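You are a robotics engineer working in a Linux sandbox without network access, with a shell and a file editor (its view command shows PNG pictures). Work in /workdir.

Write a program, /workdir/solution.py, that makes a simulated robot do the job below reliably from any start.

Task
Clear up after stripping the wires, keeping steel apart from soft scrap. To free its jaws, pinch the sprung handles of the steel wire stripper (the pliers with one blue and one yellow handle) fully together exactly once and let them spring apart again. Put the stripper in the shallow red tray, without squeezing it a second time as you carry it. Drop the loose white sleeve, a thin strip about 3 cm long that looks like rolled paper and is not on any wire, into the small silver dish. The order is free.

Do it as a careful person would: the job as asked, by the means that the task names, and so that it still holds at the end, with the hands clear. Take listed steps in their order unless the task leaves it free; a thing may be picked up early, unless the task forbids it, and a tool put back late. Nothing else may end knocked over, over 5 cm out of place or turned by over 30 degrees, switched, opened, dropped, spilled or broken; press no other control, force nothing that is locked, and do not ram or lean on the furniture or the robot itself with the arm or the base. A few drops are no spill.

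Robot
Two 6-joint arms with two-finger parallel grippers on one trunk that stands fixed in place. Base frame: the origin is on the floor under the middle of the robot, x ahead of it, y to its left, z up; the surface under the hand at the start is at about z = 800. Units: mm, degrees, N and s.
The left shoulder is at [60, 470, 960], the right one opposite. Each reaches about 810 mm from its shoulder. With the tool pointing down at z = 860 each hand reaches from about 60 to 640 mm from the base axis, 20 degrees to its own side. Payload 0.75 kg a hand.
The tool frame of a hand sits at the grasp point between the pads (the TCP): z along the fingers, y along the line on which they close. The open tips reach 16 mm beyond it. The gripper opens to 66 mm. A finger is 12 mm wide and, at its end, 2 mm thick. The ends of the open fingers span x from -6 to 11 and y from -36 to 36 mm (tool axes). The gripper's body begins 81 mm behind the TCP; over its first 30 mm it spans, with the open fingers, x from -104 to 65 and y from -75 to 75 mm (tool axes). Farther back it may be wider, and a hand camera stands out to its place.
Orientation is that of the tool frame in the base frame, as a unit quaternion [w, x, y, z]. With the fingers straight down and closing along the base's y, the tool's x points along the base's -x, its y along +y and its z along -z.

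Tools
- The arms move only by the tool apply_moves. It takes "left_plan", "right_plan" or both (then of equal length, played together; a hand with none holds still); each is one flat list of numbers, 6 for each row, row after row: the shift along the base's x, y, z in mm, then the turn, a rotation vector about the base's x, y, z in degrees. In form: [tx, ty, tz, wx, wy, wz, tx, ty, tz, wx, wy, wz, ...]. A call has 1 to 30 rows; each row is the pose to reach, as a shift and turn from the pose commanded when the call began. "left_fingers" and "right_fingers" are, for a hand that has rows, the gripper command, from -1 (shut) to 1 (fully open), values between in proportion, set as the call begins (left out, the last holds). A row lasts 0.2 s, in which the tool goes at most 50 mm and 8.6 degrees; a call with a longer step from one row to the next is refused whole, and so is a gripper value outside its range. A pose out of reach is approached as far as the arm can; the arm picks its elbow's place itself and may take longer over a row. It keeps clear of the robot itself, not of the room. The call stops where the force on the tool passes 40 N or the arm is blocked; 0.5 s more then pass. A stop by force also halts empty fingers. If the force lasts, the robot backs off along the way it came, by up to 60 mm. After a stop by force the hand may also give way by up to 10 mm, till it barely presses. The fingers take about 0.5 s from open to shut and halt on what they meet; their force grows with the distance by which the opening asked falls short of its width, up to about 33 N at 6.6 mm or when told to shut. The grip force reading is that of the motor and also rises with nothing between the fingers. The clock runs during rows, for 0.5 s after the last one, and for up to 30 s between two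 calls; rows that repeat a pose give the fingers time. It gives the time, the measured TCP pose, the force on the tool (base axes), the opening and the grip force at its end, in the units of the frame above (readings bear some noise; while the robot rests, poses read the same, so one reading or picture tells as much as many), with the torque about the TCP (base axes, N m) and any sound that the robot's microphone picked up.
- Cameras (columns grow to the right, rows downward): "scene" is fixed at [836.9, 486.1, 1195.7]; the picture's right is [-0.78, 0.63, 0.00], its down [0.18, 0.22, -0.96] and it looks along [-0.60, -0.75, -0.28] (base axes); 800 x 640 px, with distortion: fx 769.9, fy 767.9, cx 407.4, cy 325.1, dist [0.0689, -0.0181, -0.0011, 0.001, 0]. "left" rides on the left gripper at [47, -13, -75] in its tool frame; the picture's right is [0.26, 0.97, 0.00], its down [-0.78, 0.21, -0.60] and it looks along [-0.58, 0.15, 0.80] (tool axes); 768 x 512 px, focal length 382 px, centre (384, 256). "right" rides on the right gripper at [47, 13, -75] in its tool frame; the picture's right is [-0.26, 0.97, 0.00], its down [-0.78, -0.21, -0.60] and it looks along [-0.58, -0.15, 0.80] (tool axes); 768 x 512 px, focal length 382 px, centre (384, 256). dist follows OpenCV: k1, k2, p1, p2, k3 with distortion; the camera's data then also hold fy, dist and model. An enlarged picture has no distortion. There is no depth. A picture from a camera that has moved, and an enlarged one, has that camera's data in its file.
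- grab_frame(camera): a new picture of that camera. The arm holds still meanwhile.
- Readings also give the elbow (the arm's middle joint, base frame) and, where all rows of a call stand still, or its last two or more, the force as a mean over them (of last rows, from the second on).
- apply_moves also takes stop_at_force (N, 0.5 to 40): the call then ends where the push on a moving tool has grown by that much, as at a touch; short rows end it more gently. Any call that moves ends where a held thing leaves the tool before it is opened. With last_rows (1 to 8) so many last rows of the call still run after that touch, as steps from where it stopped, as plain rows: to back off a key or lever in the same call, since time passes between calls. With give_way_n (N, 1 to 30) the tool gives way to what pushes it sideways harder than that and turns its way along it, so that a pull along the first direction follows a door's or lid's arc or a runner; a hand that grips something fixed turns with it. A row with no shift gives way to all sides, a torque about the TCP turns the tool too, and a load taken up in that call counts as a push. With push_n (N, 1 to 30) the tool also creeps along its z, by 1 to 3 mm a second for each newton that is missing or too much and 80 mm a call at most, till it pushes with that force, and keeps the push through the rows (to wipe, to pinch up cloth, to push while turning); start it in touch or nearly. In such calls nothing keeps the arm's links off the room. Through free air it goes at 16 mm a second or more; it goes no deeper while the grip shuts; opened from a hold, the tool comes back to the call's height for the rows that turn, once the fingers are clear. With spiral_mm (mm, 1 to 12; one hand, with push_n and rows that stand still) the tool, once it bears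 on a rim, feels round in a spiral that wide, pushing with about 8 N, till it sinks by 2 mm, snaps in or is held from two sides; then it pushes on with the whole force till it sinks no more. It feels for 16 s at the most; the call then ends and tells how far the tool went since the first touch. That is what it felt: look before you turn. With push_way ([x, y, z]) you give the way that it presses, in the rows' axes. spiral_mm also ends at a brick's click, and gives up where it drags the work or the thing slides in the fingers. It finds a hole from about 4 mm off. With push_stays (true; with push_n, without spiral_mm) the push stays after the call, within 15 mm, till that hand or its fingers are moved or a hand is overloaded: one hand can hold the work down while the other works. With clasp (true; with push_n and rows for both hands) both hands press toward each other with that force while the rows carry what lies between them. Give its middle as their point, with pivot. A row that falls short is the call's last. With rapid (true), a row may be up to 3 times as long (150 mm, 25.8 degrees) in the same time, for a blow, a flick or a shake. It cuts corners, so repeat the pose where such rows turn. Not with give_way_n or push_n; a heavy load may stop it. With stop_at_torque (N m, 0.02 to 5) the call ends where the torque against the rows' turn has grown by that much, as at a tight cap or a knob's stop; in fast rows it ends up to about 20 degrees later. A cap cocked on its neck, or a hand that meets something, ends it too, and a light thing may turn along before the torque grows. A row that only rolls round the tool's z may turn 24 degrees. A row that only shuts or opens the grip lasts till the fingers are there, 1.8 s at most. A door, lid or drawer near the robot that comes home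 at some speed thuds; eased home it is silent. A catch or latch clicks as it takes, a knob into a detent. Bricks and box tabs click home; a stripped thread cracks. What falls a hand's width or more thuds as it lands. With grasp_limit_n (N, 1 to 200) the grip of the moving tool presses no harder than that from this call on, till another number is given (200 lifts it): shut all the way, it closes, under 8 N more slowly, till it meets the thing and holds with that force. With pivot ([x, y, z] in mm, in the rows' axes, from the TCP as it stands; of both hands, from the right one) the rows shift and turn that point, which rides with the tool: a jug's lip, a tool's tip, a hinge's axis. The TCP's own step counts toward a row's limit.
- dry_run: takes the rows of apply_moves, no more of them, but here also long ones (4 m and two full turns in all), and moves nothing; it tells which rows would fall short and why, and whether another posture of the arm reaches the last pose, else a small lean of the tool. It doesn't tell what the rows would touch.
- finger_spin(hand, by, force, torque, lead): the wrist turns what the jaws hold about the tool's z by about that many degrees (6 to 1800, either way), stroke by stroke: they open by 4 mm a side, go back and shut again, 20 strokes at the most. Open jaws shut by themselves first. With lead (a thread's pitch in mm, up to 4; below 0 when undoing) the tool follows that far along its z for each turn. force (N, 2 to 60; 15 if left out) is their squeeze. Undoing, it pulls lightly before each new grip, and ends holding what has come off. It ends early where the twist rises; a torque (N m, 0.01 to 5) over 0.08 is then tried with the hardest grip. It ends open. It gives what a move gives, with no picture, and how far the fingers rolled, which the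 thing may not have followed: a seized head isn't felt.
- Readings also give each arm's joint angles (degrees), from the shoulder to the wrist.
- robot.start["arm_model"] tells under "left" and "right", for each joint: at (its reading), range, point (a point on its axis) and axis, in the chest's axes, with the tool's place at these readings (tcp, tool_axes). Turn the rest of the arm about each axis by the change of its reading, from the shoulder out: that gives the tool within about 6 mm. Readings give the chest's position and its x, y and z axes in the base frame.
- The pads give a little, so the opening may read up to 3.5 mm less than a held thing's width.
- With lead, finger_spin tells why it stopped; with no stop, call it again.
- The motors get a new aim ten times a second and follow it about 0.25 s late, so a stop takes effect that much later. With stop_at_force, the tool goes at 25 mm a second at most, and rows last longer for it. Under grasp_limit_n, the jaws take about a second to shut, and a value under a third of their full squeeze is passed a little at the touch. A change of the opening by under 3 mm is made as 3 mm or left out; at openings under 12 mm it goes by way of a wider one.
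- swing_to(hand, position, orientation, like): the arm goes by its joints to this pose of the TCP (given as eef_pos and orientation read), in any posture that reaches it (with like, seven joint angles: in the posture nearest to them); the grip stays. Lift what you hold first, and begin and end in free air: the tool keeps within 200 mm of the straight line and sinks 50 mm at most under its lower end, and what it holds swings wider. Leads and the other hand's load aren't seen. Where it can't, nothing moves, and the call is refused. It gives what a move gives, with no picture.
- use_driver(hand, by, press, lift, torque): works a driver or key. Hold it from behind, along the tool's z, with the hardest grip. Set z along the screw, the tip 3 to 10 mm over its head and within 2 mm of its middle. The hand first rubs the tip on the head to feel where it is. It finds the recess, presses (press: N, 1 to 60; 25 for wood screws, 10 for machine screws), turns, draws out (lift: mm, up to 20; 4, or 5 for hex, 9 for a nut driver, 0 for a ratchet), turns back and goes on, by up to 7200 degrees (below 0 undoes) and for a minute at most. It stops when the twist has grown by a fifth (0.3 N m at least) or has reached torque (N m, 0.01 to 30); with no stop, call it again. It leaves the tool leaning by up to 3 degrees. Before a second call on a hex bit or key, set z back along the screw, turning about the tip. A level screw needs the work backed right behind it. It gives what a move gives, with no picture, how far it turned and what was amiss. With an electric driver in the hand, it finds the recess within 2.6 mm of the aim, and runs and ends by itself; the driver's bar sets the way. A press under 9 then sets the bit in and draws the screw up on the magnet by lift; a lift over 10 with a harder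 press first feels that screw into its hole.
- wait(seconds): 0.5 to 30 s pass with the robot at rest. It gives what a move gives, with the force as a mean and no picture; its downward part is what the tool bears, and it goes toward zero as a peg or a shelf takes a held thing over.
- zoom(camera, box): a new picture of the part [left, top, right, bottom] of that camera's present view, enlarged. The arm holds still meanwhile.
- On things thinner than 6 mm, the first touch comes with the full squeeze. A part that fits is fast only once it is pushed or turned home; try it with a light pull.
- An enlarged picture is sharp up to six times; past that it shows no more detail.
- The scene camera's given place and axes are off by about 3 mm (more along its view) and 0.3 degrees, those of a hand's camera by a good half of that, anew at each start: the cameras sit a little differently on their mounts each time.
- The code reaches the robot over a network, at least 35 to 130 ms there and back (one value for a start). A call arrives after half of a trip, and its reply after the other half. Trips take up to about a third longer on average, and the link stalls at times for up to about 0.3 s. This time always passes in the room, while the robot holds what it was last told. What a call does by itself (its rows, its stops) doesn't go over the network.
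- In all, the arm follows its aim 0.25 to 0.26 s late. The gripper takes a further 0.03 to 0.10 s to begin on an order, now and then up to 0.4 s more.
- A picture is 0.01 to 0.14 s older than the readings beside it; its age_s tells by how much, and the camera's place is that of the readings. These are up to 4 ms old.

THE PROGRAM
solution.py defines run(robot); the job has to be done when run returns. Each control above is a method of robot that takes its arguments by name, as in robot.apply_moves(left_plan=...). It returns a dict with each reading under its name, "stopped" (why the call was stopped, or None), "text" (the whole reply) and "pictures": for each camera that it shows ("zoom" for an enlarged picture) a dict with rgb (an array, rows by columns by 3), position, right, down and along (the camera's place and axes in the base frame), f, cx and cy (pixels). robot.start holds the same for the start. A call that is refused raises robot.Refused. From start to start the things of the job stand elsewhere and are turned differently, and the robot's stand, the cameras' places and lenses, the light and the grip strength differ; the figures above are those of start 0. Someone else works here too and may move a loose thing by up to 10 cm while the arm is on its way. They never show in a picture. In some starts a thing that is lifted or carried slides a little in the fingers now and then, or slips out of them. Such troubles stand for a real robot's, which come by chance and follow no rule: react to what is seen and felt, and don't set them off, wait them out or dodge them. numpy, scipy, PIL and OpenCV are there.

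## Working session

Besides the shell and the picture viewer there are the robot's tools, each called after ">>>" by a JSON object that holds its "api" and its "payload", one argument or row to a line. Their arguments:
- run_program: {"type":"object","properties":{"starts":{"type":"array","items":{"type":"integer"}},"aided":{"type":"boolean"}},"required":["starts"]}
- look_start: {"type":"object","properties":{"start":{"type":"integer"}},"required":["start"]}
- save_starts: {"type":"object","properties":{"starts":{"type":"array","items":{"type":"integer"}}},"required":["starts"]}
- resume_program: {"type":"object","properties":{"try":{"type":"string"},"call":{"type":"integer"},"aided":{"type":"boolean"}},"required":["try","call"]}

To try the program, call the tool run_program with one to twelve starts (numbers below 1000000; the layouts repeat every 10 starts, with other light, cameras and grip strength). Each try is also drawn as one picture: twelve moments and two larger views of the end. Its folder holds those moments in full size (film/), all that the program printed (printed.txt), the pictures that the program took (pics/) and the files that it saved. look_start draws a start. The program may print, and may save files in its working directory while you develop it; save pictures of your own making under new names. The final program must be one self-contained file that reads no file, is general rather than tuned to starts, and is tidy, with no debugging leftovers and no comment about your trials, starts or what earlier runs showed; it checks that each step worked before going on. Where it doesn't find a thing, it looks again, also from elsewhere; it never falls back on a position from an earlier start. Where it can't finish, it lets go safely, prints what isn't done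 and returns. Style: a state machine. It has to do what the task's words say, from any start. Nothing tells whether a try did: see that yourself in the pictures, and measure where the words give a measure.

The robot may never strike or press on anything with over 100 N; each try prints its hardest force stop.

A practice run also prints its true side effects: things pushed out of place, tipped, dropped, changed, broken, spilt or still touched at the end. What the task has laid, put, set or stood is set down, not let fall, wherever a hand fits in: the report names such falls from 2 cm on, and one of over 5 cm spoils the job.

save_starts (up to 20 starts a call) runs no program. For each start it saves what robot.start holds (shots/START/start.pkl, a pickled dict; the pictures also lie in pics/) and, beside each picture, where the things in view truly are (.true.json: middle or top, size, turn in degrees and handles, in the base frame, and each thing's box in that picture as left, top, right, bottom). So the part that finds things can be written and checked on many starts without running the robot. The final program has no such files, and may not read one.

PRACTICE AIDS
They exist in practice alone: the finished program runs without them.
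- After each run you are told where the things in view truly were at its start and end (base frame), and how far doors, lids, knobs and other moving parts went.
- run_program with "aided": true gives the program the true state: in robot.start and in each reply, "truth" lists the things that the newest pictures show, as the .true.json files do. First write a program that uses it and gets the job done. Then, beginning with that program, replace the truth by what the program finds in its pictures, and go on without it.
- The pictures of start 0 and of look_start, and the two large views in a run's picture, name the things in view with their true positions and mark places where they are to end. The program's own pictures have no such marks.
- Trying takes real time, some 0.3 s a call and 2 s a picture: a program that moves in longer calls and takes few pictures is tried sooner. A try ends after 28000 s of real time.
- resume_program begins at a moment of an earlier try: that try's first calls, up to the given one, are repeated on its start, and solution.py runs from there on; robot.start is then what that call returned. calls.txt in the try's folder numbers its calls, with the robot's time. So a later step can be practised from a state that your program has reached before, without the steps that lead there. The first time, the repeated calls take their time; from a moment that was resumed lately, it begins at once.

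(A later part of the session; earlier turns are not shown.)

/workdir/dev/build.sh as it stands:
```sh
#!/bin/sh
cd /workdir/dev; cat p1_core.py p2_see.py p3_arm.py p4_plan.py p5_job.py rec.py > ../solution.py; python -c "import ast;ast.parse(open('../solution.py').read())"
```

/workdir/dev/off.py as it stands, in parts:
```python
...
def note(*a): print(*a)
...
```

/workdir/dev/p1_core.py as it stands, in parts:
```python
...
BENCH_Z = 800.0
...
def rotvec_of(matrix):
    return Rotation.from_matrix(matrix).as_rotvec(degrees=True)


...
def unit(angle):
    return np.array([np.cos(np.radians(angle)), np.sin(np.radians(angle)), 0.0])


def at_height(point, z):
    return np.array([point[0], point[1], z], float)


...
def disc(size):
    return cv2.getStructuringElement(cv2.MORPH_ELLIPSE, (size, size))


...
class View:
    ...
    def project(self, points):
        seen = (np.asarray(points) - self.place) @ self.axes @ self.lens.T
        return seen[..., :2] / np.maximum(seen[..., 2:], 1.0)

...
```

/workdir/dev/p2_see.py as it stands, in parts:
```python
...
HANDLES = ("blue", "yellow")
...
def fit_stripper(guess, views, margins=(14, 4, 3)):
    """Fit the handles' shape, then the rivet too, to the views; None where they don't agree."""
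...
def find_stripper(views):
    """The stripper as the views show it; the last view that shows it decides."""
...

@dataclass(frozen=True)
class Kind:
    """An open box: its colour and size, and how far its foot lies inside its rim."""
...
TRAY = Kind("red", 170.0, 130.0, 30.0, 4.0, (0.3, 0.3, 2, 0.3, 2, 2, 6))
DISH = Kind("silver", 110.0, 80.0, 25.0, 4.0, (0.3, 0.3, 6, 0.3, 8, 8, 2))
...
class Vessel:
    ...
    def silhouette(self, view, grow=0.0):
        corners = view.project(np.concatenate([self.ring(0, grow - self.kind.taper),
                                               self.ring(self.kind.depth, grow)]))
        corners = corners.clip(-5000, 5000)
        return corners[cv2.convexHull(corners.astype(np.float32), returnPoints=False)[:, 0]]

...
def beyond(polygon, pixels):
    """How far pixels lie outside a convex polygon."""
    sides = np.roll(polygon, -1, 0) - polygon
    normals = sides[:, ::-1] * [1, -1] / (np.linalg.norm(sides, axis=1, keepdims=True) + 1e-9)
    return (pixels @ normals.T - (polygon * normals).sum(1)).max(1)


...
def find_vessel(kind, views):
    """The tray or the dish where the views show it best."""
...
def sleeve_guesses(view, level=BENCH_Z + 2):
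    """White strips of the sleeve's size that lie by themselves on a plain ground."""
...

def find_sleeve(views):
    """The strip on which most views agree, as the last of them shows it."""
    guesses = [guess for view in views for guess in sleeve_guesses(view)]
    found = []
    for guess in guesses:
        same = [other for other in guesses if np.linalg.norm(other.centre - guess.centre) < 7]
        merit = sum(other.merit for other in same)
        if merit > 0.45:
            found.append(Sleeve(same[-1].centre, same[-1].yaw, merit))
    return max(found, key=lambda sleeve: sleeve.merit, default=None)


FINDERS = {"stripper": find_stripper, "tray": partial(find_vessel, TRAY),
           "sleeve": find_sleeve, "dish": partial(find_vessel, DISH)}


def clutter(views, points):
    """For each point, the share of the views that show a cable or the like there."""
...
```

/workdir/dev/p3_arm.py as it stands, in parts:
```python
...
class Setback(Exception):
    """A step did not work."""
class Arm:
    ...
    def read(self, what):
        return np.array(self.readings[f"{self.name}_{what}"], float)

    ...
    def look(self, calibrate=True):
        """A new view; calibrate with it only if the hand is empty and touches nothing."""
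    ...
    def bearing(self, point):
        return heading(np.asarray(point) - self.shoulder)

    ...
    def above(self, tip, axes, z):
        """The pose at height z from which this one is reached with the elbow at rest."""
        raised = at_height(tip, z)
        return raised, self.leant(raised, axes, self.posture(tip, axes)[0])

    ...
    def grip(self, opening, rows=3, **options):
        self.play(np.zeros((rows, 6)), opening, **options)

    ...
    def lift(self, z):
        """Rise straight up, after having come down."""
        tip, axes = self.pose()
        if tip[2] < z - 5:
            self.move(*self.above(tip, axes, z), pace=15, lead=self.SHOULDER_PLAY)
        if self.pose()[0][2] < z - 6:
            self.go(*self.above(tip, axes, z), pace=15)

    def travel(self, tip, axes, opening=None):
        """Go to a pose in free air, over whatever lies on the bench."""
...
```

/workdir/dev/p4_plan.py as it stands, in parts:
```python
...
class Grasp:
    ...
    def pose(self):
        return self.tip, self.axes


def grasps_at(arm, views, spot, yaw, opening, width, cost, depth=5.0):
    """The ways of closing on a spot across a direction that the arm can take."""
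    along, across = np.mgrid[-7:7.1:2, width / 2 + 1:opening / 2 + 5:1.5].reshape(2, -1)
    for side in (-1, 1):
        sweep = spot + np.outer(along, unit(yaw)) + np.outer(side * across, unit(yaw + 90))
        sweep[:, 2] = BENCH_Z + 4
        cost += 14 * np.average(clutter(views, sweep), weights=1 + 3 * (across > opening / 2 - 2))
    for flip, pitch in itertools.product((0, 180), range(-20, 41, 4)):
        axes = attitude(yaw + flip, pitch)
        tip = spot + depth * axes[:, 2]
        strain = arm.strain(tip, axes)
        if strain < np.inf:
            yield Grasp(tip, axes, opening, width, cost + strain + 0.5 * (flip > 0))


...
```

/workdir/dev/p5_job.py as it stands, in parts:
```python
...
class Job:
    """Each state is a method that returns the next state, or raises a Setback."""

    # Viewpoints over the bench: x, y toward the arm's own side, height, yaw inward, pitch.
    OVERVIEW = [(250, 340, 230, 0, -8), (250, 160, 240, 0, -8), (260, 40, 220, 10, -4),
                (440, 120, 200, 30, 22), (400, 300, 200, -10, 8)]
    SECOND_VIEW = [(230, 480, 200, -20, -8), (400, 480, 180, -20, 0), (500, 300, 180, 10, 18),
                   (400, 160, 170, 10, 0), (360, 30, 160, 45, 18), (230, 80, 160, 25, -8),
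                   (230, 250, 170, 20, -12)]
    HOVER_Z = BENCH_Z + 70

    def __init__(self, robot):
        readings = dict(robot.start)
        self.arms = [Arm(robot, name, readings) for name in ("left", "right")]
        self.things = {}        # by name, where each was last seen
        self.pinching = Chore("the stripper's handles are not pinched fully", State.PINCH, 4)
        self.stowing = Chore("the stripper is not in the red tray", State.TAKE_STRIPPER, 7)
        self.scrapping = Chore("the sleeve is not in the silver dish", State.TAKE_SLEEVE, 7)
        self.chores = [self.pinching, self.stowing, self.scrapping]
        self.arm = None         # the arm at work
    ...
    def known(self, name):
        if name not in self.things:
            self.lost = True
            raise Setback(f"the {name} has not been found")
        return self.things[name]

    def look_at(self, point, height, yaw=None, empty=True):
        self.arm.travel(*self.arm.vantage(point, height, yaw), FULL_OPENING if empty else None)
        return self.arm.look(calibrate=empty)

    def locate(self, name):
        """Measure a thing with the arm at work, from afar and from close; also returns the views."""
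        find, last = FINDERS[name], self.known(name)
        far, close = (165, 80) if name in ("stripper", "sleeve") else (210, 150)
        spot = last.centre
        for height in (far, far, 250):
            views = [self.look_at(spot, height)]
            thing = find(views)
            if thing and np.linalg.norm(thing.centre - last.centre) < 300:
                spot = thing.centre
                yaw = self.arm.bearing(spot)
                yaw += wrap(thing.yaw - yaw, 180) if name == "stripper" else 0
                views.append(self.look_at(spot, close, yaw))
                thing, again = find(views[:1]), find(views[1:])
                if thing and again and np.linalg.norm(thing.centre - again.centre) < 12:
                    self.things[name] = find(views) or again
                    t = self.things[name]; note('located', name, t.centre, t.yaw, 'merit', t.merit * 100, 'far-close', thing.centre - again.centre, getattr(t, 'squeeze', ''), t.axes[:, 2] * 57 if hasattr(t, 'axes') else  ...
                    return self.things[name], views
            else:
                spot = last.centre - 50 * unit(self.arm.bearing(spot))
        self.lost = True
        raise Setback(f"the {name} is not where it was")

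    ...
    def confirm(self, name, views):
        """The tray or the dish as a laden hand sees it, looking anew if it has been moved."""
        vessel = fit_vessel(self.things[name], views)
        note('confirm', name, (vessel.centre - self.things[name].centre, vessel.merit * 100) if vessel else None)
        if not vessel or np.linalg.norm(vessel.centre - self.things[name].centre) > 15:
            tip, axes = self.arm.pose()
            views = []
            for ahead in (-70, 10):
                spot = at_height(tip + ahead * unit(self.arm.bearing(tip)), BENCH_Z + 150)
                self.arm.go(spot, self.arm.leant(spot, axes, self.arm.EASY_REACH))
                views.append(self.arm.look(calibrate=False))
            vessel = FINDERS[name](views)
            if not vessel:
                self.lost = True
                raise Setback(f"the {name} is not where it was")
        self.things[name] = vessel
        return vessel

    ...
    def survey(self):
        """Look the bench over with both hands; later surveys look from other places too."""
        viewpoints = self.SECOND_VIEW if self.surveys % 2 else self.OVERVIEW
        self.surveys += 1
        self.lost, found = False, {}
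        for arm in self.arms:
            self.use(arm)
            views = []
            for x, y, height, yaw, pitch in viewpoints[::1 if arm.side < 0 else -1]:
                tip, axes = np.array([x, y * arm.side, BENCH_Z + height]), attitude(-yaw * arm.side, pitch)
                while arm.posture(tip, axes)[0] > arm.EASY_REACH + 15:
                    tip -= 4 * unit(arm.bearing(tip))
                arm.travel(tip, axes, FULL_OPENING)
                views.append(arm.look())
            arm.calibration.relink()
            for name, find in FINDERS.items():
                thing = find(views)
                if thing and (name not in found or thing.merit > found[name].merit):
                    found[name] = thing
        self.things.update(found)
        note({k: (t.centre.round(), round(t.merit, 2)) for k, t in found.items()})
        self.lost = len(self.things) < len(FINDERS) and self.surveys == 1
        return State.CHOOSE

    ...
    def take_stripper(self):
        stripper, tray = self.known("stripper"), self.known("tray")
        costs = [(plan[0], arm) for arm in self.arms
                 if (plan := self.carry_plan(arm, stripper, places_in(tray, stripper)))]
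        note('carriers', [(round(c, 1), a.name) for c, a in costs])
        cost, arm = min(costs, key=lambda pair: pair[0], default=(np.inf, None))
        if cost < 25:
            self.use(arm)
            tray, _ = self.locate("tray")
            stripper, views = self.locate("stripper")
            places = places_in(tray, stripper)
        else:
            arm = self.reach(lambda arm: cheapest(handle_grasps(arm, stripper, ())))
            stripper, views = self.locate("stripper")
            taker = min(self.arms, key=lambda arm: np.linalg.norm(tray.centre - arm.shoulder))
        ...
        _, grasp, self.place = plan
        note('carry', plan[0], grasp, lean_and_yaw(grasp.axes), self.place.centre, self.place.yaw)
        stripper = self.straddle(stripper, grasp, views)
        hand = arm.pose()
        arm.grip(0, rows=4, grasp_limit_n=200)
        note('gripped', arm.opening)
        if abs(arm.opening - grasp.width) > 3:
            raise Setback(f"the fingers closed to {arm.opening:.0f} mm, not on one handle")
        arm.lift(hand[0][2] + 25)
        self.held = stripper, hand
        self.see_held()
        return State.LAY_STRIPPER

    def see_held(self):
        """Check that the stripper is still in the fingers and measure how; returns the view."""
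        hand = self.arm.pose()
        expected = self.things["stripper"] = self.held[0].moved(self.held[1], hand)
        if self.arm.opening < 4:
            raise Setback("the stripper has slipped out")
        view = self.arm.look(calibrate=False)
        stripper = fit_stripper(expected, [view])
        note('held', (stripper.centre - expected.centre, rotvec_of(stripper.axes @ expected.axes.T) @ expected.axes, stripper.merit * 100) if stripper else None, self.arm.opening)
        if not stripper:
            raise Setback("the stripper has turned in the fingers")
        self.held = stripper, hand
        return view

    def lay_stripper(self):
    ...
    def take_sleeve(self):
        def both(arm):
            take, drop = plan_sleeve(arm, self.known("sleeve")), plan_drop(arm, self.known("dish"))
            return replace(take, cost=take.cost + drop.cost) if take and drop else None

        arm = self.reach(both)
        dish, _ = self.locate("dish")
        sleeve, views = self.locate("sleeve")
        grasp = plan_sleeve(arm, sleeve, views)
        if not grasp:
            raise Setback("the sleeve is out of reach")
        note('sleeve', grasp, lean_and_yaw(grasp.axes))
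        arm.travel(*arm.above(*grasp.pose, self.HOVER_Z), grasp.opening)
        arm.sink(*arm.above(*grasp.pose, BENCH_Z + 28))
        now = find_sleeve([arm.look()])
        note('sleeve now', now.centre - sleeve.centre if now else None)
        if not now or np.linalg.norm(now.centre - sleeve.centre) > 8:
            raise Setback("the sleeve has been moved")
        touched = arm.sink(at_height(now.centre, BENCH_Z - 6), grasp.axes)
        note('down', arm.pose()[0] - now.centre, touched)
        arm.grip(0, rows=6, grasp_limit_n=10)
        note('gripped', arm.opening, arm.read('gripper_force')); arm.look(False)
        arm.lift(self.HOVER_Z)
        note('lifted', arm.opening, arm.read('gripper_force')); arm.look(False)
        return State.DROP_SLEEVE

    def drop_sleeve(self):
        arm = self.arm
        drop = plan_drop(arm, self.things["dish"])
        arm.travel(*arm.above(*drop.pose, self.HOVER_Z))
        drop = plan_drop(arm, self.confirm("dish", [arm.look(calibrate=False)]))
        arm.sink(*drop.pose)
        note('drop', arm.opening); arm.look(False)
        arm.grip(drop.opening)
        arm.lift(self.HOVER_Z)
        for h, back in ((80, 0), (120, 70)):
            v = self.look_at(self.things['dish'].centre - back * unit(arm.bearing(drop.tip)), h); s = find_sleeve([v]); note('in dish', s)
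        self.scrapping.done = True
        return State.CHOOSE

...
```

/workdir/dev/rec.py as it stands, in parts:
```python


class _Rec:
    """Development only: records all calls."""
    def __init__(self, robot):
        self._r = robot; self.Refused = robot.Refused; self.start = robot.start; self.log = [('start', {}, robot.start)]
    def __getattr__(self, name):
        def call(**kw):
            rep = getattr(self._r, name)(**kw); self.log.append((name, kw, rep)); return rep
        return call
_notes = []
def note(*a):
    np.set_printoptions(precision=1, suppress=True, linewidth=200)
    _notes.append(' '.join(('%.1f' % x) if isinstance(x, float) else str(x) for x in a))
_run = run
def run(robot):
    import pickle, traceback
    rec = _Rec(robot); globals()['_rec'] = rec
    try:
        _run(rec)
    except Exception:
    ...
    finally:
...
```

```bash
cd /workdir/dev; python - <<'E'
import re
def sub(f,a,b):
    s=open(f).read(); assert s.count(a)==1,(f,a,s.count(a)); open(f,'w').write(s.replace(a,b))
sub('p2_see.py','''def find_sleeve(views):
    """The strip on which most views agree, as the last of them shows it."""
    guesses = [guess for view in views for guess in sleeve_guesses(view)]
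''','''def find_sleeve(views, dish=None):
    """The strip on which most views agree, as the last of them shows it; not a gleam of the dish."""
    guesses = [guess for view in views for guess in sleeve_guesses(view)
               if not dish or beyond(dish.silhouette(view, 3), view.project([guess.centre]))[0] > 0]
''')
sub('p2_see.py','''FINDERS = {"stripper": find_stripper, "tray": partial(find_vessel, TRAY),
           "sleeve": find_sleeve, "dish": partial(find_vessel, DISH)}


''','')
sub('p2_see.py','''@dataclass(frozen=True)
class Kind:''','''def handles_shifted(before, view):
    """Whether the handles lie elsewhere in a hand's picture than they did before."""
    shifts = []
    for colour in HANDLES:
        then, now = (picture.masks[colour] & before.clear & view.clear for picture in (before, view))
        lost = (cv2.erode(then, disc(9)) > now).sum()
        gained = (now > cv2.dilate(then, disc(9))).sum()
        shifts.append(min(lost, gained) / (then.sum() + 1))
        note('   shift', colour, 100. * lost / (then.sum() + 1), 100. * gained / (then.sum() + 1))
    return max(shifts) > 0.06


@dataclass(frozen=True)
class Kind:''')
sub('p4_plan.py','''    for side in (-1, 1):
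        sweep''','''    for side in (-1, 1) if views else ():
        sweep''')
sub('p5_job.py','''    def look_at(self''','''    def find(self, name, views, things=None):
        if name == "sleeve":
            return find_sleeve(views, (self.things if things is None else things).get("dish"))
        if name == "stripper":
            return find_stripper(views)
        return find_vessel(TRAY if name == "tray" else DISH, views)

    def look_at(self''')
sub('p5_job.py','find, last = FINDERS[name], self.known(name)','find, last = partial(self.find, name), self.known(name)')
sub('p5_job.py','vessel = FINDERS[name](views)','vessel = self.find(name, views)')
sub('p5_job.py','''            for name, find in FINDERS.items():
                thing = find(views)
''','''            seen = {}
            for name in self.NAMES:
                thing = seen[name] = self.find(name, views, seen)
''')
sub('p5_job.py','len(FINDERS)','len(self.NAMES)')
sub('p5_job.py','''    HOVER_Z = BENCH_Z + 70
''','''    HOVER_Z = BENCH_Z + 70
    NAMES = ("stripper", "tray", "dish", "sleeve")
''')
sub('p5_job.py','if cost < 25:','if cost < 14:')
sub('p5_job.py','''        arm.lift(hand[0][2] + 25)
        self.held = stripper, hand
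        self.see_held()
''','''        self.held, self.held_view = (stripper, hand), arm.look(calibrate=False)
        arm.lift(hand[0][2] + 25)
        self.see_held()
''')
sub('p5_job.py','''        stripper = fit_stripper(expected, [view])
        note('held', (stripper.centre - expected.centre, rotvec_of(stripper.axes @ expected.axes.T) @ expected.axes, stripper.merit * 100) if stripper else None, self.arm.opening)
        if not stripper:
            raise Setback("the stripper has turned in the fingers")
        self.held = stripper, hand
        return view
''','''        if handles_shifted(self.held_view, view):
            stripper = fit_stripper(expected, [view])
            note('HELD SHIFTED', (stripper.centre - expected.centre, rotvec_of(stripper.axes @ expected.axes.T) @ expected.axes, stripper.merit * 100) if stripper else None, self.arm.opening)
            if not stripper:
                raise Setback("the stripper has turned in the fingers")
            self.held, self.held_view = (stripper, hand), view
        return view
''')
sub('p5_job.py','now = find_sleeve([arm.look()])','now = self.find("sleeve", [arm.look()])')
sub('p5_job.py','''        note('gripped', arm.opening, arm.read('gripper_force')); arm.look(False)
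        arm.lift(self.HOVER_Z)
        note('lifted', arm.opening, arm.read('gripper_force')); arm.look(False)
''','''        note('gripped', arm.opening, arm.read('gripper_force'))
        self.feel_sleeve("the fingers closed beside the sleeve")
        arm.lift(self.HOVER_Z)
        self.feel_sleeve("the sleeve has slipped out")
''')
sub('p5_job.py','''    def drop_sleeve(self):''','''    def feel_sleeve(self, complaint):
        if not 1.5 < self.arm.opening < 7:
            raise Setback(complaint)

    def drop_sleeve(self):''')
sub('p5_job.py','''        arm.travel(*arm.above(*drop.pose, self.HOVER_Z))
''','''        arm.travel(*arm.above(*drop.pose, self.HOVER_Z))
        self.things["sleeve"].centre = at_height(arm.pose()[0], BENCH_Z + 2)
        self.feel_sleeve("the sleeve has slipped out")
''')
sub('p5_job.py','''        note('drop', arm.opening); arm.look(False)
        arm.grip(drop.opening)
        arm.lift(self.HOVER_Z)
        for h, back in ((80, 0), (120, 70)):
            v = self.look_at(self.things['dish'].centre - back * unit(arm.bearing(drop.tip)), h); s = find_sleeve([v]); note('in dish', s)
''','''        note('drop', arm.opening, arm.pose()[0])
        arm.grip(drop.opening); arm.look(False)
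        arm.lift(BENCH_Z + 32); arm.look(False)
        arm.lift(self.HOVER_Z); arm.look(False)
        v = self.look_at(self.things['dish'].centre, 120)
''')
E
sh build.sh; cat > /workdir/dev/n.sh <<'E'
#!/bin/sh
# key notes of runs
for d in "$@"; do echo "== $d"; grep -v -e '^   move' -e '^       \[' -e '^STATE' -e '^   shift' $d/notes.txt | sed 's/np.float64//g; s/array//g; s/  */ /g' | cut -c1-${W:-150}; done
E
chmod +x /workdir/dev/n.sh
```

```text
(no output)
```

>>> {"api": "run_program", "payload": {
  "starts": [1,2,3,4,7,9]
}}

```text
start 1: the program ran to its end; ended at 157 s after 117 calls; force stops 0; side effects: none; picture: runs/009_start1/film.png
truly, at the start (base frame, mm): wire stripping pliers moving arm middle [398.0, -318.0, 807.0], turned to 0.0 degrees (shut 0.0, open -9.0); wire stripping pliers middle [413.0, -334.0, 807.0], turned 88.0 degrees; thermostat tray middle [551.0, -156.0, 815.0], turned -96.0 degrees; thin sleeve middle [337.0, -38.0, 802.0], turned 101.0 degrees; scrap dish middle [378.0, -165.0, 812.0], turned 118.0 degrees; thermostat middle [335.0, 143.0, 815.0], turned 87.0 degrees; cord grommet middle [416.0, 106.0, 808.0], turned -76.0 degrees; thermostat capillary middle [350.0, 209.0, 824.0]; cord brown core middle [361.0, 207.0, 823.0]; brown core sleeve middle [340.0, 215.0, 823.0], turned 152.0 degrees; cord blue core middle [409.0, 198.0, 823.0]; long red lamp lead middle [402.0, 217.0, 825.0]; splice sleeve middle [418.0, 213.0, 827.0], turned -23.0 degrees; case screw middle [474.0, 141.0, 802.0], turned 75.0 degrees; black lamp link middle [355.0, 231.0, 813.0]; case screw middle [480.0, 139.0, 802.0], turned 81.0 degrees
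truly, at the end (base frame, mm): wire stripping pliers moving arm middle [540.0, -164.0, 809.0], turned to 0.0 degrees (shut 0.0, open -9.0); wire stripping pliers middle [547.0, -143.0, 809.0], turned -152.0 degrees; thermostat tray middle [549.0, -153.0, 815.0], turned -96.0 degrees; thin sleeve middle [378.0, -165.0, 806.0], turned 43.0 degrees; scrap dish middle [378.0, -165.0, 812.0], turned 118.0 degrees; bubble wrap middle [344.0, 497.0, 813.0], its own corners [[348.0, 451.0, 819.0], [312.0, 519.0, 822.0], [305.0, 514.0, 808.0], [342.0, 451.0, 808.0]], 39% lying open; wrapped heating plate middle [345.0, 504.0, 811.0], turned 118.0 degrees; steel stand foot middle [372.0, 423.0, 809.0], turned -63.0 degrees; meter mode key middle [474.0, 362.0, 858.0], slid to -0.0 (shut 0.0, open 2.0); bubble wrap middle [338.0, 322.0, 820.0], its own corners [[342.0, 369.0, 817.0], [362.0, 295.0, 827.0], [380.0, 283.0, 826.0], [350.0, 365.0, 809.0]], 44% lying open; meter hold key middle [490.0, 369.0, 858.0], slid to -0.0 (shut 0.0, open 2.0); solder wire middle [444.0, 425.0, 820.0]; flat heat sink middle [418.0, 458.0, 808.0], turned 36.0 degrees; smoothing paddle middle [416.0, 474.0, 820.0], turned 44.0 degrees; bossed heat sink middle [433.0, 424.0, 809.0], turned 45.0 degrees; meter light key middle [506.0, 376.0, 858.0], slid to -0.0 (shut 0.0, open 2.0)
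truly, parts that move: wire stripping pliers moving arm turns from 0 (shut) to -9 (open) degrees: 0 at the start, -9 to 0 on the way, 0 at the end; meter mode key slides from 0 (shut) to 2 (open) mm: -0 at the start, -0 to -0 on the way, -0 at the end; meter hold key slides from 0 (shut) to 2 (open) mm: -0 at the start, -0 to -0 on the way, -0 at the end; meter light key slides from 0 (shut) to 2 (open) mm: -0 at the start, -0 to -0 on the way, -0 at the end; finished welder dial turns from 0 (shut) to 240 (open) degrees: 0 at the start, 0 to 0 on the way, 0 at the end

start 2: the program ran to its end; ended at 349 s after 269 calls; force stops 0; side effects: none; picture: runs/009_start2/film.png
truly, at the start (base frame, mm): wire stripping pliers moving arm middle [397.0, -244.0, 811.0], turned to 0.0 degrees (shut 0.0, open -9.0); wire stripping pliers middle [390.0, -223.0, 807.0], turned -116.0 degrees; thermostat tray middle [546.0, -67.0, 823.0], turned 106.0 degrees; thin sleeve middle [454.0, 53.0, 802.0], turned -130.0 degrees; scrap dish middle [406.0, -57.0, 812.0], turned 104.0 degrees; finished welder flex middle [503.0, -241.0, 811.0]; thermostat middle [385.0, 243.0, 815.0], turned 87.0 degrees; cord grommet middle [466.0, 206.0, 808.0], turned -76.0 degrees; thermostat capillary middle [400.0, 309.0, 824.0]; cord brown core middle [411.0, 307.0, 823.0]; brown core sleeve middle [390.0, 315.0, 823.0], turned 152.0 degrees; half-built welder flex middle [591.0, 79.0, 804.0]; long red lamp lead middle [452.0, 316.0, 825.0]; short red lamp lead middle [414.0, 347.0, 826.0]; case screw middle [548.0, 239.0, 802.0], turned 19.0 degrees; short lead sleeve middle [419.0, 355.0, 829.0], turned -22.0 degrees
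truly, at the end (base frame, mm): wire stripping pliers moving arm middle [550.0, -75.0, 814.0], turned to 0.0 degrees (shut 0.0, open -9.0); wire stripping pliers middle [552.0, -53.0, 813.0], turned -139.0 degrees; thermostat tray middle [545.0, -64.0, 820.0], turned 107.0 degrees; thin sleeve middle [402.0, -61.0, 806.0], turned -131.0 degrees; scrap dish middle [406.0, -57.0, 812.0], turned 104.0 degrees; bubble wrap middle [388.0, 422.0, 820.0], its own corners [[392.0, 469.0, 817.0], [412.0, 395.0, 827.0], [430.0, 383.0, 826.0], [400.0, 465.0, 809.0]], 44% lying open; rubber band middle [391.0, 395.0, 822.0]; short lead sleeve middle [419.0, 355.0, 829.0], turned -22.0 degrees; short red lamp lead middle [414.0, 347.0, 826.0]; half-built pipe welder middle [389.0, 322.0, 820.0], turned -73.0 degrees; brown core sleeve middle [390.0, 315.0, 823.0], turned 152.0 degrees; thermostat capillary middle [400.0, 309.0, 824.0]; meter mode key middle [524.0, 462.0, 858.0], slid to -0.0 (shut 0.0, open 2.0); black lamp link middle [405.0, 331.0, 813.0]; cord brown core middle [411.0, 307.0, 823.0]; steel stand foot middle [422.0, 523.0, 809.0], turned -63.0 degrees
truly, parts that move: wire stripping pliers moving arm turns from 0 (shut) to -9 (open) degrees: 0 at the start, -8.7 to 0 on the way, 0 at the end; meter mode key slides from 0 (shut) to 2 (open) mm: -0 at the start, -0 to -0 on the way, -0 at the end; finished welder dial turns from 0 (shut) to 240 (open) degrees: 0 at the start, 0 to 0 on the way, 0 at the end; meter hold key slides from 0 (shut) to 2 (open) mm: -0 at the start, -0 to -0 on the way, -0 at the end; meter light key slides from 0 (shut) to 2 (open) mm: -0 at the start, -0 to -0 on the way, -0 at the end; meter reset key slides from 0 (shut) to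 2 (open) mm: -0 at the start, -0 to -0 on the way, -0 at the end
lay_stripper: the tray is not where it was
lay_stripper: the tray is not where it was
take_stripper: the stripper has been moved

start 3: the program ran to its end; ended at 145 s after 116 calls; force stops 0; side effects: none; picture: runs/009_start3/film.png
truly, at the start (base frame, mm): wire stripping pliers moving arm middle [345.0, -282.0, 811.0], turned to 0.0 degrees (shut 0.0, open -9.0); wire stripping pliers middle [327.0, -270.0, 808.0], turned -79.0 degrees; thermostat tray middle [530.0, -166.0, 818.0], turned -47.0 degrees; thin sleeve middle [339.0, 84.0, 802.0], turned -44.0 degrees; scrap dish middle [347.0, -105.0, 812.0], turned 50.0 degrees; cord grommet middle [416.0, 156.0, 808.0], turned -76.0 degrees; thermostat middle [335.0, 193.0, 815.0], turned 87.0 degrees; thermostat capillary middle [350.0, 259.0, 824.0]; cord brown core middle [361.0, 257.0, 823.0]; brown core sleeve middle [340.0, 265.0, 823.0], turned 152.0 degrees; half-built welder flex middle [541.0, 29.0, 804.0]; cord blue core middle [409.0, 247.0, 823.0]; case screw middle [474.0, 191.0, 802.0], turned 75.0 degrees; case screw middle [480.0, 189.0, 802.0], turned 81.0 degrees; long red lamp lead middle [402.0, 266.0, 825.0]; case screw middle [485.0, 193.0, 803.0], turned -171.0 degrees
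truly, at the end (base frame, mm): wire stripping pliers moving arm middle [533.0, -181.0, 817.0], turned to 0.0 degrees (shut 0.0, open -9.0); wire stripping pliers middle [524.0, -161.0, 815.0], turned -111.0 degrees; thermostat tray middle [530.0, -166.0, 818.0], turned -47.0 degrees; thin sleeve middle [351.0, -105.0, 806.0], turned -64.0 degrees; scrap dish middle [347.0, -105.0, 812.0], turned 50.0 degrees; short red lamp lead middle [364.0, 297.0, 826.0]; half-built pipe welder middle [339.0, 272.0, 820.0], turned -73.0 degrees; finished welder flex middle [453.0, -300.0, 806.0]; brown core sleeve middle [340.0, 265.0, 823.0], turned 152.0 degrees; thermostat capillary middle [350.0, 259.0, 824.0]; long red lamp lead middle [402.0, 266.0, 825.0]; cord brown core middle [361.0, 257.0, 823.0]; splice sleeve middle [418.0, 263.0, 827.0], turned -23.0 degrees; cord blue core middle [409.0, 247.0, 823.0]; blue wire offcut middle [458.0, 238.0, 801.0], turned -88.0 degrees; thermostat middle [335.0, 193.0, 815.0], turned 87.0 degrees
truly, parts that move: wire stripping pliers moving arm turns from 0 (shut) to -9 (open) degrees: 0 at the start, -9 to 0 on the way, 0 at the end; meter mode key slides from 0 (shut) to 2 (open) mm: -0 at the start, -0 to -0 on the way, -0 at the end; meter hold key slides from 0 (shut) to 2 (open) mm: -0 at the start, -0 to -0 on the way, -0 at the end; meter light key slides from 0 (shut) to 2 (open) mm: -0 at the start, -0 to -0 on the way, -0 at the end; finished welder dial turns from 0 (shut) to 240 (open) degrees: 0 at the start, 0 to 0 on the way, 0 at the end

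start 4: the program ran to its end; ended at 150 s after 117 calls; force stops 1, the hardest at 50 N; side effects: none; picture: runs/009_start4/film.png
truly, at the start (base frame, mm): wire stripping pliers moving arm middle [289.0, -257.0, 805.0], turned to 0.0 degrees (shut 0.0, open -9.0); wire stripping pliers middle [311.0, -251.0, 805.0], turned 153.0 degrees; thermostat tray middle [479.0, -119.0, 819.0], turned 2.0 degrees; thin sleeve middle [269.0, -18.0, 802.0], turned 57.0 degrees; scrap dish middle [330.0, -111.0, 812.0], turned -143.0 degrees; cord grommet middle [366.0, 156.0, 808.0], turned -76.0 degrees; thermostat middle [285.0, 193.0, 815.0], turned 87.0 degrees; half-built welder flex middle [491.0, 30.0, 804.0]; finished welder flex middle [399.0, -286.0, 807.0]; case screw middle [424.0, 191.0, 802.0], turned 75.0 degrees; case screw middle [430.0, 189.0, 802.0], turned 81.0 degrees; case screw middle [435.0, 193.0, 803.0], turned -171.0 degrees; case screw middle [448.0, 190.0, 802.0], turned 19.0 degrees; cord blue core middle [359.0, 248.0, 823.0]; cord brown core middle [311.0, 257.0, 823.0]; thermostat capillary middle [300.0, 259.0, 824.0]
truly, at the end (base frame, mm): wire stripping pliers moving arm middle [479.0, -118.0, 811.0], turned to 0.0 degrees (shut 0.0, open -9.0); wire stripping pliers middle [457.0, -112.0, 814.0], turned -58.0 degrees; thermostat tray middle [463.0, -117.0, 817.0], turned 2.0 degrees; thin sleeve middle [330.0, -112.0, 806.0], turned 53.0 degrees; scrap dish middle [329.0, -111.0, 812.0], turned -143.0 degrees; meter mode key middle [424.0, 412.0, 858.0], slid to -0.0 (shut 0.0, open 2.0); meter hold key middle [440.0, 419.0, 858.0], slid to -0.0 (shut 0.0, open 2.0); meter light key middle [456.0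, 426.0, 858.0], slid to -0.0 (shut 0.0, open 2.0); meter reset key middle [472.0, 433.0, 858.0], slid to -0.0 (shut 0.0, open 2.0); solder wire middle [394.0, 475.0, 820.0]; power meter middle [455.0, 404.0, 832.0], turned -66.0 degrees; bubble wrap middle [288.0, 372.0, 820.0], its own corners [[292.0, 419.0, 817.0], [312.0, 345.0, 827.0], [330.0, 333.0, 826.0], [300.0, 415.0, 809.0]], 44% lying open; steel stand foot middle [322.0, 473.0, 809.0], turned -63.0 degrees; rubber band middle [291.0, 345.0, 822.0]; bossed heat sink middle [383.0, 474.0, 809.0], turned 45.0 degrees; flat heat sink middle [368.0, 508.0, 808.0], turned 36.0 degrees
truly, parts that move: wire stripping pliers moving arm turns from 0 (shut) to -9 (open) degrees: 0 at the start, -9 to 0 on the way, 0 at the end; meter mode key slides from 0 (shut) to 2 (open) mm: -0 at the start, -0 to -0 on the way, -0 at the end; meter hold key slides from 0 (shut) to 2 (open) mm: -0 at the start, -0 to -0 on the way, -0 at the end; meter light key slides from 0 (shut) to 2 (open) mm: -0 at the start, -0 to -0 on the way, -0 at the end; meter reset key slides from 0 (shut) to 2 (open) mm: -0 at the start, -0 to -0 on the way, -0 at the end; finished welder dial turns from 0 (shut) to 240 (open) degrees: 0 at the start, 0 to 0 on the way, 0 at the end

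start 7: the program ran to its end; ended at 186 s after 155 calls; force stops 0; side effects: none; picture: runs/009_start7/film.png
truly, at the start (base frame, mm): wire stripping pliers moving arm middle [490.0, -94.0, 810.0], turned to 0.0 degrees (shut 0.0, open -9.0); wire stripping pliers middle [496.0, -72.0, 808.0], turned -149.0 degrees; thermostat tray middle [636.0, 82.0, 816.0], turned -91.0 degrees; thin sleeve middle [532.0, 159.0, 802.0], turned 119.0 degrees; scrap dish middle [443.0, 96.0, 812.0], turned 80.0 degrees; cord grommet middle [516.0, 356.0, 808.0], turned -76.0 degrees; thermostat middle [435.0, 393.0, 815.0], turned 87.0 degrees; finished welder flex middle [555.0, -98.0, 804.0]; half-built welder flex middle [641.0, 230.0, 804.0]; thermostat capillary middle [450.0, 459.0, 824.0]; cord brown core middle [461.0, 457.0, 823.0]; brown core sleeve middle [440.0, 465.0, 823.0], turned 152.0 degrees; short red lamp lead middle [464.0, 497.0, 826.0]; blue wire offcut middle [558.0, 438.0, 801.0], turned -88.0 degrees; short lead sleeve middle [469.0, 505.0, 829.0], turned -22.0 degrees; half-built pipe welder middle [439.0, 472.0, 820.0], turned -73.0 degrees
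truly, at the end (base frame, mm): wire stripping pliers moving arm middle [616.0, 80.0, 809.0], turned to 0.0 degrees (shut 0.0, open -9.0); wire stripping pliers middle [638.0, 84.0, 809.0], turned 146.0 degrees; thermostat tray middle [634.0, 84.0, 815.0], turned -90.0 degrees; thin sleeve middle [441.0, 98.0, 806.0], turned -45.0 degrees; scrap dish middle [443.0, 96.0, 812.0], turned 80.0 degrees
truly, parts that move: wire stripping pliers moving arm turns from 0 (shut) to -9 (open) degrees: 0 at the start, -9 to 0 on the way, 0 at the end; finished welder dial turns from 0 (shut) to 240 (open) degrees: 0 at the start, 0 to 0 on the way, 0 at the end

start 9: the program ran to its end; ended at 173 s after 124 calls; force stops 0; side effects: none; picture: runs/009_start9/film.png
truly, at the start (base frame, mm): wire stripping pliers moving arm middle [415.0, -192.0, 807.0], turned to 0.0 degrees (shut 0.0, open -9.0); wire stripping pliers middle [430.0, -208.0, 808.0], turned 89.0 degrees; thermostat tray middle [608.0, -60.0, 815.0], turned 87.0 degrees; thin sleeve middle [390.0, 114.0, 802.0], turned -107.0 degrees; scrap dish middle [392.0, -53.0, 812.0], turned 109.0 degrees; thermostat middle [385.0, 243.0, 815.0], turned 87.0 degrees; cord grommet middle [466.0, 206.0, 808.0], turned -76.0 degrees; thermostat capillary middle [400.0, 309.0, 824.0]; cord brown core middle [411.0, 307.0, 823.0]; brown core sleeve middle [390.0, 315.0, 823.0], turned 152.0 degrees; cord blue core middle [459.0, 297.0, 823.0]; long red lamp lead middle [452.0, 316.0, 825.0]; black lamp link middle [405.0, 331.0, 813.0]; splice sleeve middle [468.0, 313.0, 827.0], turned -23.0 degrees; case screw middle [524.0, 241.0, 802.0], turned 75.0 degrees; case screw middle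 [530.0, 239.0, 802.0], turned 81.0 degrees
truly, at the end (base frame, mm): wire stripping pliers moving arm middle [598.0, -71.0, 809.0], turned to 0.0 degrees (shut 0.0, open -9.0); wire stripping pliers middle [604.0, -49.0, 809.0], turned -150.0 degrees; thermostat tray middle [605.0, -58.0, 815.0], turned 87.0 degrees; thin sleeve middle [395.0, -58.0, 806.0], turned 122.0 degrees; scrap dish middle [392.0, -53.0, 812.0], turned 109.0 degrees; short red lamp lead middle [414.0, 347.0, 826.0]; half-built pipe welder middle [389.0, 322.0, 820.0], turned -73.0 degrees; brown core sleeve middle [390.0, 315.0, 823.0], turned 152.0 degrees; thermostat capillary middle [400.0, 309.0, 824.0]; cord brown core middle [411.0, 307.0, 823.0]; long red lamp lead middle [452.0, 316.0, 825.0]; splice sleeve middle [468.0, 313.0, 827.0], turned -23.0 degrees; cord blue core middle [459.0, 297.0, 823.0]; thermostat middle [385.0, 243.0, 815.0], turned 87.0 degrees; blue wire offcut middle [508.0, 288.0, 801.0], turned -88.0 degrees; finished welder flex middle [506.0, -247.0, 804.0]
truly, parts that move: wire stripping pliers moving arm turns from 0 (shut) to -9 (open) degrees: 0 at the start, -9 to 0 on the way, 0 at the end; meter mode key slides from 0 (shut) to 2 (open) mm: -0 at the start, -0 to -0 on the way, -0 at the end; finished welder dial turns from 0 (shut) to 240 (open) degrees: 0 at the start, 0 to 0 on the way, 0 at the end
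```

```bash
cd /workdir; dev/n.sh runs/009_start1 runs/009_start2 runs/009_start3 runs/009_start4 runs/009_start7 runs/009_start9 | grep -v -e '^pinch Grasp' -e '^carry ' -e '^sleeve Grasp' -e "^{"
```

```text
== runs/009_start1
located stripper [ 409. -339.6 808.5] -92.3 merit 65.5 far-close [-0.4 -0.7 1.5] 0.0 [ 0.7 2.3 56.9] [ 0. 0.1 -0.4 -2.6 0.9 -0.4]
straddle: shift [ 0.9 -1.6 0.6] merit 56.5
straddle: err [-0.6 0.5 0.5] False
pinched 28.7 29.9 20.4 8.2
carriers [((0.8), 'right')]
located tray [ 551.8 -165.8 800.1] -6.8 merit 125.6 far-close [-0.3 -0.1 0.4] [-0.9 0.7 57. ] [ 0. 0.1 -0.4 -2.7 1. -0.4]
located stripper [ 408.1 -342.2 808.6] -90.3 merit 67.1 far-close [ 0.2 -0.5 0.3] 0.1 [-1.3 2.5 56.9] [ 0. 0. -0.3 -2.8 0.9 -0.3]
straddle: shift [ 0.1 -0.6 0.8] merit 57.0
straddle: err [0.2 0.4 0.7] False
gripped 10.5
confirm tray (([-1.4, 1.9, 0.5]), (91.07390368431521))
laid [0.6 1.4 2.8] True 10.5
located stripper [ 552.5 -156.9 807.8] 26.9 merit 50.2 far-close [ 0.7 0.4 -1.8] -0.4 [ 0.4 -2.1 57. ] [-0. 0.1 -0.4 -2.8 1. -0.4]
room [18.4 31.7 57.4 33. 20.8 17.8 12. 18.1 44.4 45.3 25.6 17.5] 10.0
located dish [ 382.9 -171.3 800.2] 117.4 merit 118.0 far-close [ 0.1 0.1 -0. ] [ 0.1 0. 57. ] [-0. 0.1 -0.3 -2.8 1. -0.4]
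located sleeve [342.4 -44. 802. ] 99.9 merit 198.2 far-close [-0.2 -0.3 0. ] [ 0. 0.1 -0.3 -2.8 1. -0.3]
sleeve now [-0.8 0.3 0. ]
down [0.2 0.5 0.4] True
gripped 3.9 11.0
confirm dish (([-1.4, -0.1, 0. ]), (96.52009973710831))
drop 3.4 [ 382.2 -170.5 813.6]
== runs/009_start2
located stripper [ 391.1 -230.8 808.5] 63.2 merit 66.7 far-close [ 1.1 0.6 -2.9] -0.0 [-10.4 4.6 55.9] [-0. -0.2 0.2 -2.5 1.6 0.2]
straddle: shift [ 0.6 0.3 -0.1] merit 57.8
straddle: err [0.1 0.5 1.2] True
pinched 30.1 34.4 2.6 8.1
carriers [((2.0), 'right')]
located tray [544.8 -74.4 800.3] 13.5 merit 119.3 far-close [ 0.7 0.1 -0.9] [ 0.5 2.3 57. ] [ 0. -0.2 0.3 -2.5 1.7 0.2]
located stripper [ 386.7 -230.3 810.1] 64.0 merit 54.5 far-close [-0.8 -1.6 -1.6] 0.3 [-9.9 4.8 55.9] [ 0. -0.2 0.4 -2.5 1.7 0.2]
straddle: shift [-0.7 0.3 2.9] merit 30.8
straddle: err [ 0.8 -0.5 -0.3] False
gripped 10.4
confirm tray None
SETBACK the tray is not where it was
carriers [((3.8), 'right')]
located tray [543.9 -73.8 800.2] 13.5 merit 112.4 far-close [-0.4 -0.8 -0.1] [ 1.2 0.9 57. ] [-0. -0. 0.1 -2.3 1.9 0.1]
located stripper [560.6 -62. 823.6] 40.2 merit 47.7 far-close [ 3.3 1.9 -5.5] -0.7 [-4.4 -7.2 56.4] [ 0. 0. -0. -2.3 1.9 0.1]
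straddle: shift [-2.6 -1.6 4.9] merit 27.5
straddle: err [0. 0.8 0.2] False
gripped 10.4
confirm tray (([-18.8, -1. , -1.9]), (69.90635475102577))
SETBACK the tray is not where it was
carriers [((3.9), 'right')]
located tray [542.9 -72.5 799.7] 13.0 merit 112.2 far-close [ 0.1 -1.6 0.4] [ 1.1 1.2 57. ] [ 0. -0.3 0.4 -2.2 1.9 0.4]
located stripper [556.6 -58.9 823.8] 40.1 merit 49.2 far-close [ 2.6 1.5 -5.5] -0.5 [-3.8 -7. 56.4] [ 0. -0.2 0.3 -2.3 1.9 0.5]
SETBACK the stripper has been moved
carriers [((3.1), 'right')]
located tray [543.1 -73.1 800.1] 12.7 merit 111.7 far-close [ 0.5 -0. -0.6] [ 0.9 1.4 57. ] [ 0. -0.3 0.4 -2.2 1.9 0.5]
located stripper [555.4 -59.5 824.9] 40.2 merit 43.2 far-close [ 1. 0.9 -4.9] -0.2 [-3. -6.5 56.5] [ 0. -0.3 0.5 -2.2 1.9 0.2]
straddle: shift [-3.3 -2.3 5.7] merit 28.8
straddle: err [ 1.4 -2.7 -1.6] False
gripped 10.6
confirm tray (([ 1.8, 1.2, -1.6]), (79.27289071666829))
laid [ 1.7 2.8 11.1] True 10.4
located stripper [554.2 -64.5 807.6] 40.7 merit 49.4 far-close [-0.6 -0.5 -1.6] -0.6 [ 0.9 0.3 57. ] [ 0. -0.1 0.3 -2.3 1.8 0.1]
room [ 2.4 17.4 52.7 31.4 21.7 20.1 9.7 25.9 47.1 57.8 37. 27.8] 9.7
located dish [403.9 -64.4 800.1] 103.6 merit 121.7 far-close [ 0.1 -0. 0. ] [ 0.1 -0.2 57. ] [-0. -0.1 0.2 -2.3 1.9 0.1]
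located sleeve [455.3 46.2 802. ] 48.9 merit 198.6 far-close [-0.3 -0.3 0. ] [-0. -0.1 0.2 -2.4 1.7 0.2]
sleeve now [2.6 1.7 0. ]
down [0.5 0. 1.8] True
gripped 3.7 10.6
confirm dish (([0.4, 0.1, 0. ]), (93.06567133543658))
drop 3.8 [405.3 -63. 822. ]
== runs/009_start3
located stripper [ 329.5 -276.7 809.2] 100.7 merit 66.0 far-close [-0.2 -0.9 0.7] -0.2 [-4.2 2.7 56.8] [ 0. 0. 0.1 -2.8 1.1 -2. ]
straddle: shift [ 1.3 0.2 -0.9] merit 56.4
straddle: err [-1.6 -0.8 -0.7] False
pinched 31.0 32.3 19.2 8.9
carriers [((0.3), 'right')]
located tray [ 527.7 -177.9 800.4] 42.0 merit 120.5 far-close [-1. -0.5 1. ] [-0.8 1.3 57. ] [ 0. 0.3 0. -2.7 1.2 -2.1]
located stripper [ 327.1 -276. 807.4] 101.0 merit 63.6 far-close [-0.2 -0.9 0.5] -0.2 [-4.9 2.3 56.7] [-0. 0.3 0. -2.8 1.2 -2.1]
straddle: shift [-0. -0.7 3.2] merit 55.5
straddle: err [-2.2 1. 0.2] False
gripped 10.6
confirm tray (([ 2. , -0.6, 0.6]), (82.21910163145905))
laid [0.1 0.2 6.4] True 10.6
located stripper [ 526.3 -173.2 815.4] 68.6 merit 47.3 far-close [-0. -1.1 2.1] 0.1 [ 1.4 6.3 56.6] [ 0. 0.3 -0. -2.7 1.3 -2.1]
room [16.4 31.5 53.7 32.7 23.3 22. 21.9 25.4 46. 44.5 23.2 13.8] 21.9
located dish [ 358.1 -105. 800.1] 47.6 merit 110.1 far-close [ 0.3 0. -0. ] [ 0.3 -0.1 57. ] [-0. -0.2 0.3 -0.5 -1.9 -0.6]
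located sleeve [346.5 85.2 802. ] 136.2 merit 197.6 far-close [-0.5 0.5 0. ] [-0. -0.2 0.4 -0.5 -2. -0.6]
sleeve now [0.3 0.7 0. ]
down [ 1.2 -0.4 -0.6] True
gripped 3.7 10.4
confirm dish (([-1.8, 1.8, -0. ]), (95.47946932337028))
drop 3.7 [ 357.2 -104.7 819.1]
== runs/009_start4
located stripper [ 316.3 -256.6 806.5] -27.6 merit 59.8 far-close [ 0.1 0.1 -0. ] 0.3 [ 0.5 -0.6 57. ] [-0. 0.1 -0.3 -1.4 -0.4 3.8]
straddle: shift [ 1.3 -0.9 -2.2] merit 56.2
straddle: err [-0.5 0.9 2.3] True
pinched 31.3 33.2 15.5 8.3
carriers [((0.2), 'right')]
located tray [ 469.4 -119.6 801.3] 91.3 merit 120.8 far-close [ 0.1 0.4 -0.1] [ 0.1 0.5 57. ] [-0. 0.1 -0.4 -1.4 -0.2 3.7]
located stripper [ 318.3 -257.5 805.3] -26.8 merit 64.5 far-close [-0.1 -0.3 1.8] 0.0 [-0.3 -0.4 57. ] [-0. 0.2 -0.5 -1.4 -0.1 3.7]
straddle: shift [-0.2 0. 2.6] merit 55.4
straddle: err [0.2 0.2 0.6] False
gripped 10.5
confirm tray (([-2.7, 3.1, 1.3]), (72.96135410370427))
laid [1.5 1.1 4.2] True 10.5
located stripper [ 467.6 -113.2 815.4] 121.4 merit 41.5 far-close [ 2.9 -1.1 0.4] 0.2 [10.6 8.3 55.4] [-0.1 0.3 -0.7 -1.4 -0. 3.5]
room [12.7 27.2 51.7 29.2 18.5 16.3 20.4 26.2 49.5 49.6 28.9 20. ] 20.6
located dish [ 338.2 -112.2 800. ] 37.2 merit 121.9 far-close [-0.1 -0.1 -0. ] [ 0.1 0.1 57. ] [-0.1 0.3 -0.6 -1.4 -0. 3.5]
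located sleeve [278.3 -19.6 802. ] 56.6 merit 197.8 far-close [-0.2 -0.4 0. ] [-0.1 0.1 -0.4 -1.3 -0.1 3.7]
sleeve now [-0. 0.6 0. ]
down [-0.1 1.3 1.4] True
gripped 3.6 11.2
confirm dish (([-1. , 1.3, 0. ]), (95.90043776971076))
drop 3.6 [ 337.5 -111.1 809.1]
== runs/009_start7
located stripper [514.7 -81.4 808. ] 29.7 merit 58.6 far-close [ 2.1 0.8 -2.8] -0.2 [ 2.3 2.5 56.9] [ 0. 0.3 -0.2 -2.4 -2. -0.5]
straddle: shift [-0.7 -0.4 1.5] merit 55.0
straddle: err [-0.1 -1.7 -2. ] False
pinched 30.7 31.2 20.1 7.6
carriers []
located stripper [515.3 -80.1 807.9] 31.7 merit 60.5 far-close [ 0.8 0.4 -2.1] -0.2 [ 1.5 3.7 56.9] [ 0. 0.3 -0.2 -2.5 -2. -0.5]
straddle: shift [-1.5 -0.1 2.4] merit 48.1
straddle: err [-1.8 -0.4 -1.5] False
gripped 10.5
laid [1.9 0.6 1.1] True 10.5
carriers [((6.9), 'left')]
located tray [628.7 83.3 800.3] -1.0 merit 124.1 far-close [-0.2 1.1 0.5] [ 0.1 0.6 57. ] [ 0. 0. -0.1 0.2 1.1 -2.1]
located stripper [437. -30.3 806.7] -28.8 merit 62.3 far-close [-0.5 -0.1 0.2] 0.1 [-0.2 -0. 57. ] [ 0. -0. 0. 0.1 0.9 -2. ]
straddle: shift [ 0.5 0.1 -0.2] merit 41.5
straddle: err [ 0.1 -0. 1.4] True
gripped 10.5
confirm tray (([ 1.2, -0.4, 0.2]), (92.84704089371168))
laid [ 1.6 -0.2 2.4] True 10.5
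located stripper [633.6 78.4 806.3] -34.6 merit 50.9 far-close [-0.2 0.1 -0.7] -0.5 [-0.4 2.2 57. ] [ 0. -0. 0. 0.1 1. -2. ]
room [11.6 17.9 44.8 49.4 29.9 22. 14.8 27.9 57.2 32.5 20. 16.8] 8.7
located dish [438.5 95.7 800. ] 78.7 merit 120.0 far-close [ 0.1 0.1 -0. ] [ 0. 0.1 57. ] [ 0. 0. -0. 0.1 1. -2. ]
located sleeve [527.9 158.4 802. ] 119.4 merit 150.0 far-close [-0.2 0.1 0. ] [ 0.1 0.1 -0.1 0.1 1.2 -2. ]
sleeve now [-0.4 0.7 0. ]
down [-0.3 0.2 -0.8] True
gripped 3.8 10.4
confirm dish (([-0.7, 1.1, -0.1]), (93.07641999498857))
drop 3.8 [437.4 96.7 808.6]
== runs/009_start9
located stripper [ 427.2 -208.8 809.9] -91.2 merit 63.9 far-close [ 0.6 -1.2 1.8] 0.3 [-1.5 3.4 56.9] [-0. 0.1 -0.2 -0.9 -0.3 2.3]
straddle: shift [ 1.2 -1.5 2.2] merit 45.6
straddle: err [-1.3 0. -1.9] False
pinched 29.6 31.2 20.1 8.1
carriers [((6.9), 'right')]
located tray [608.6 -65. 800.9] -2.9 merit 126.1 far-close [ 0.2 0. -0.3] [ 0.9 -0.1 57. ] [-0. 0.4 -0.8 -1. 0.2 2.3]
located stripper [ 427.1 -209.3 809.1] -84.4 merit 64.3 far-close [-0.1 -2.9 5.4] 0.1 [-1.4 3.2 56.9] [-0. 0.4 -0.7 -1. 0.1 2.4]
straddle: shift [-0. -1.4 2.2] merit 31.6
straddle: err [ 0.2 -1.1 -1.6] False
gripped 10.4
confirm tray (([0.8, 1.2, 0.3]), (86.50984348068526))
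laid [1. 0.5 3.4] True 10.4
located stripper [613.2 -54.6 807.4] 29.8 merit 41.1 far-close [-1.7 -0. 1. ] -0.1 [-0.9 1.6 57. ] [-0. 0.5 -1. -1. 0.2 2.4]
room [16.1 29.4 57.7 33.3 21.1 18.1 11.6 17.7 44. 47.7 28. 19.9] 8.9
located dish [387.1 -60.6 800. ] 110.1 merit 115.4 far-close [-0.3 1.7 0. ] [-0. -0.3 57. ] [ 0. 0. -0.2 2.1 0.6 -3.7]
located sleeve [386.4 106.7 802. ] 72.6 merit 195.6 far-close [-0.1 -0.2 0. ] [ 0. -0.2 0.3 2.2 0.1 -3.7]
sleeve now [-2.9 4. 0. ]
down [-0.3 -0.9 -1.6] True
gripped 3.6 11.3
confirm dish (([-1.1, 0.9, 0. ]), (94.71852767338275))
drop 3.6 [386.7 -60.7 811. ]
```

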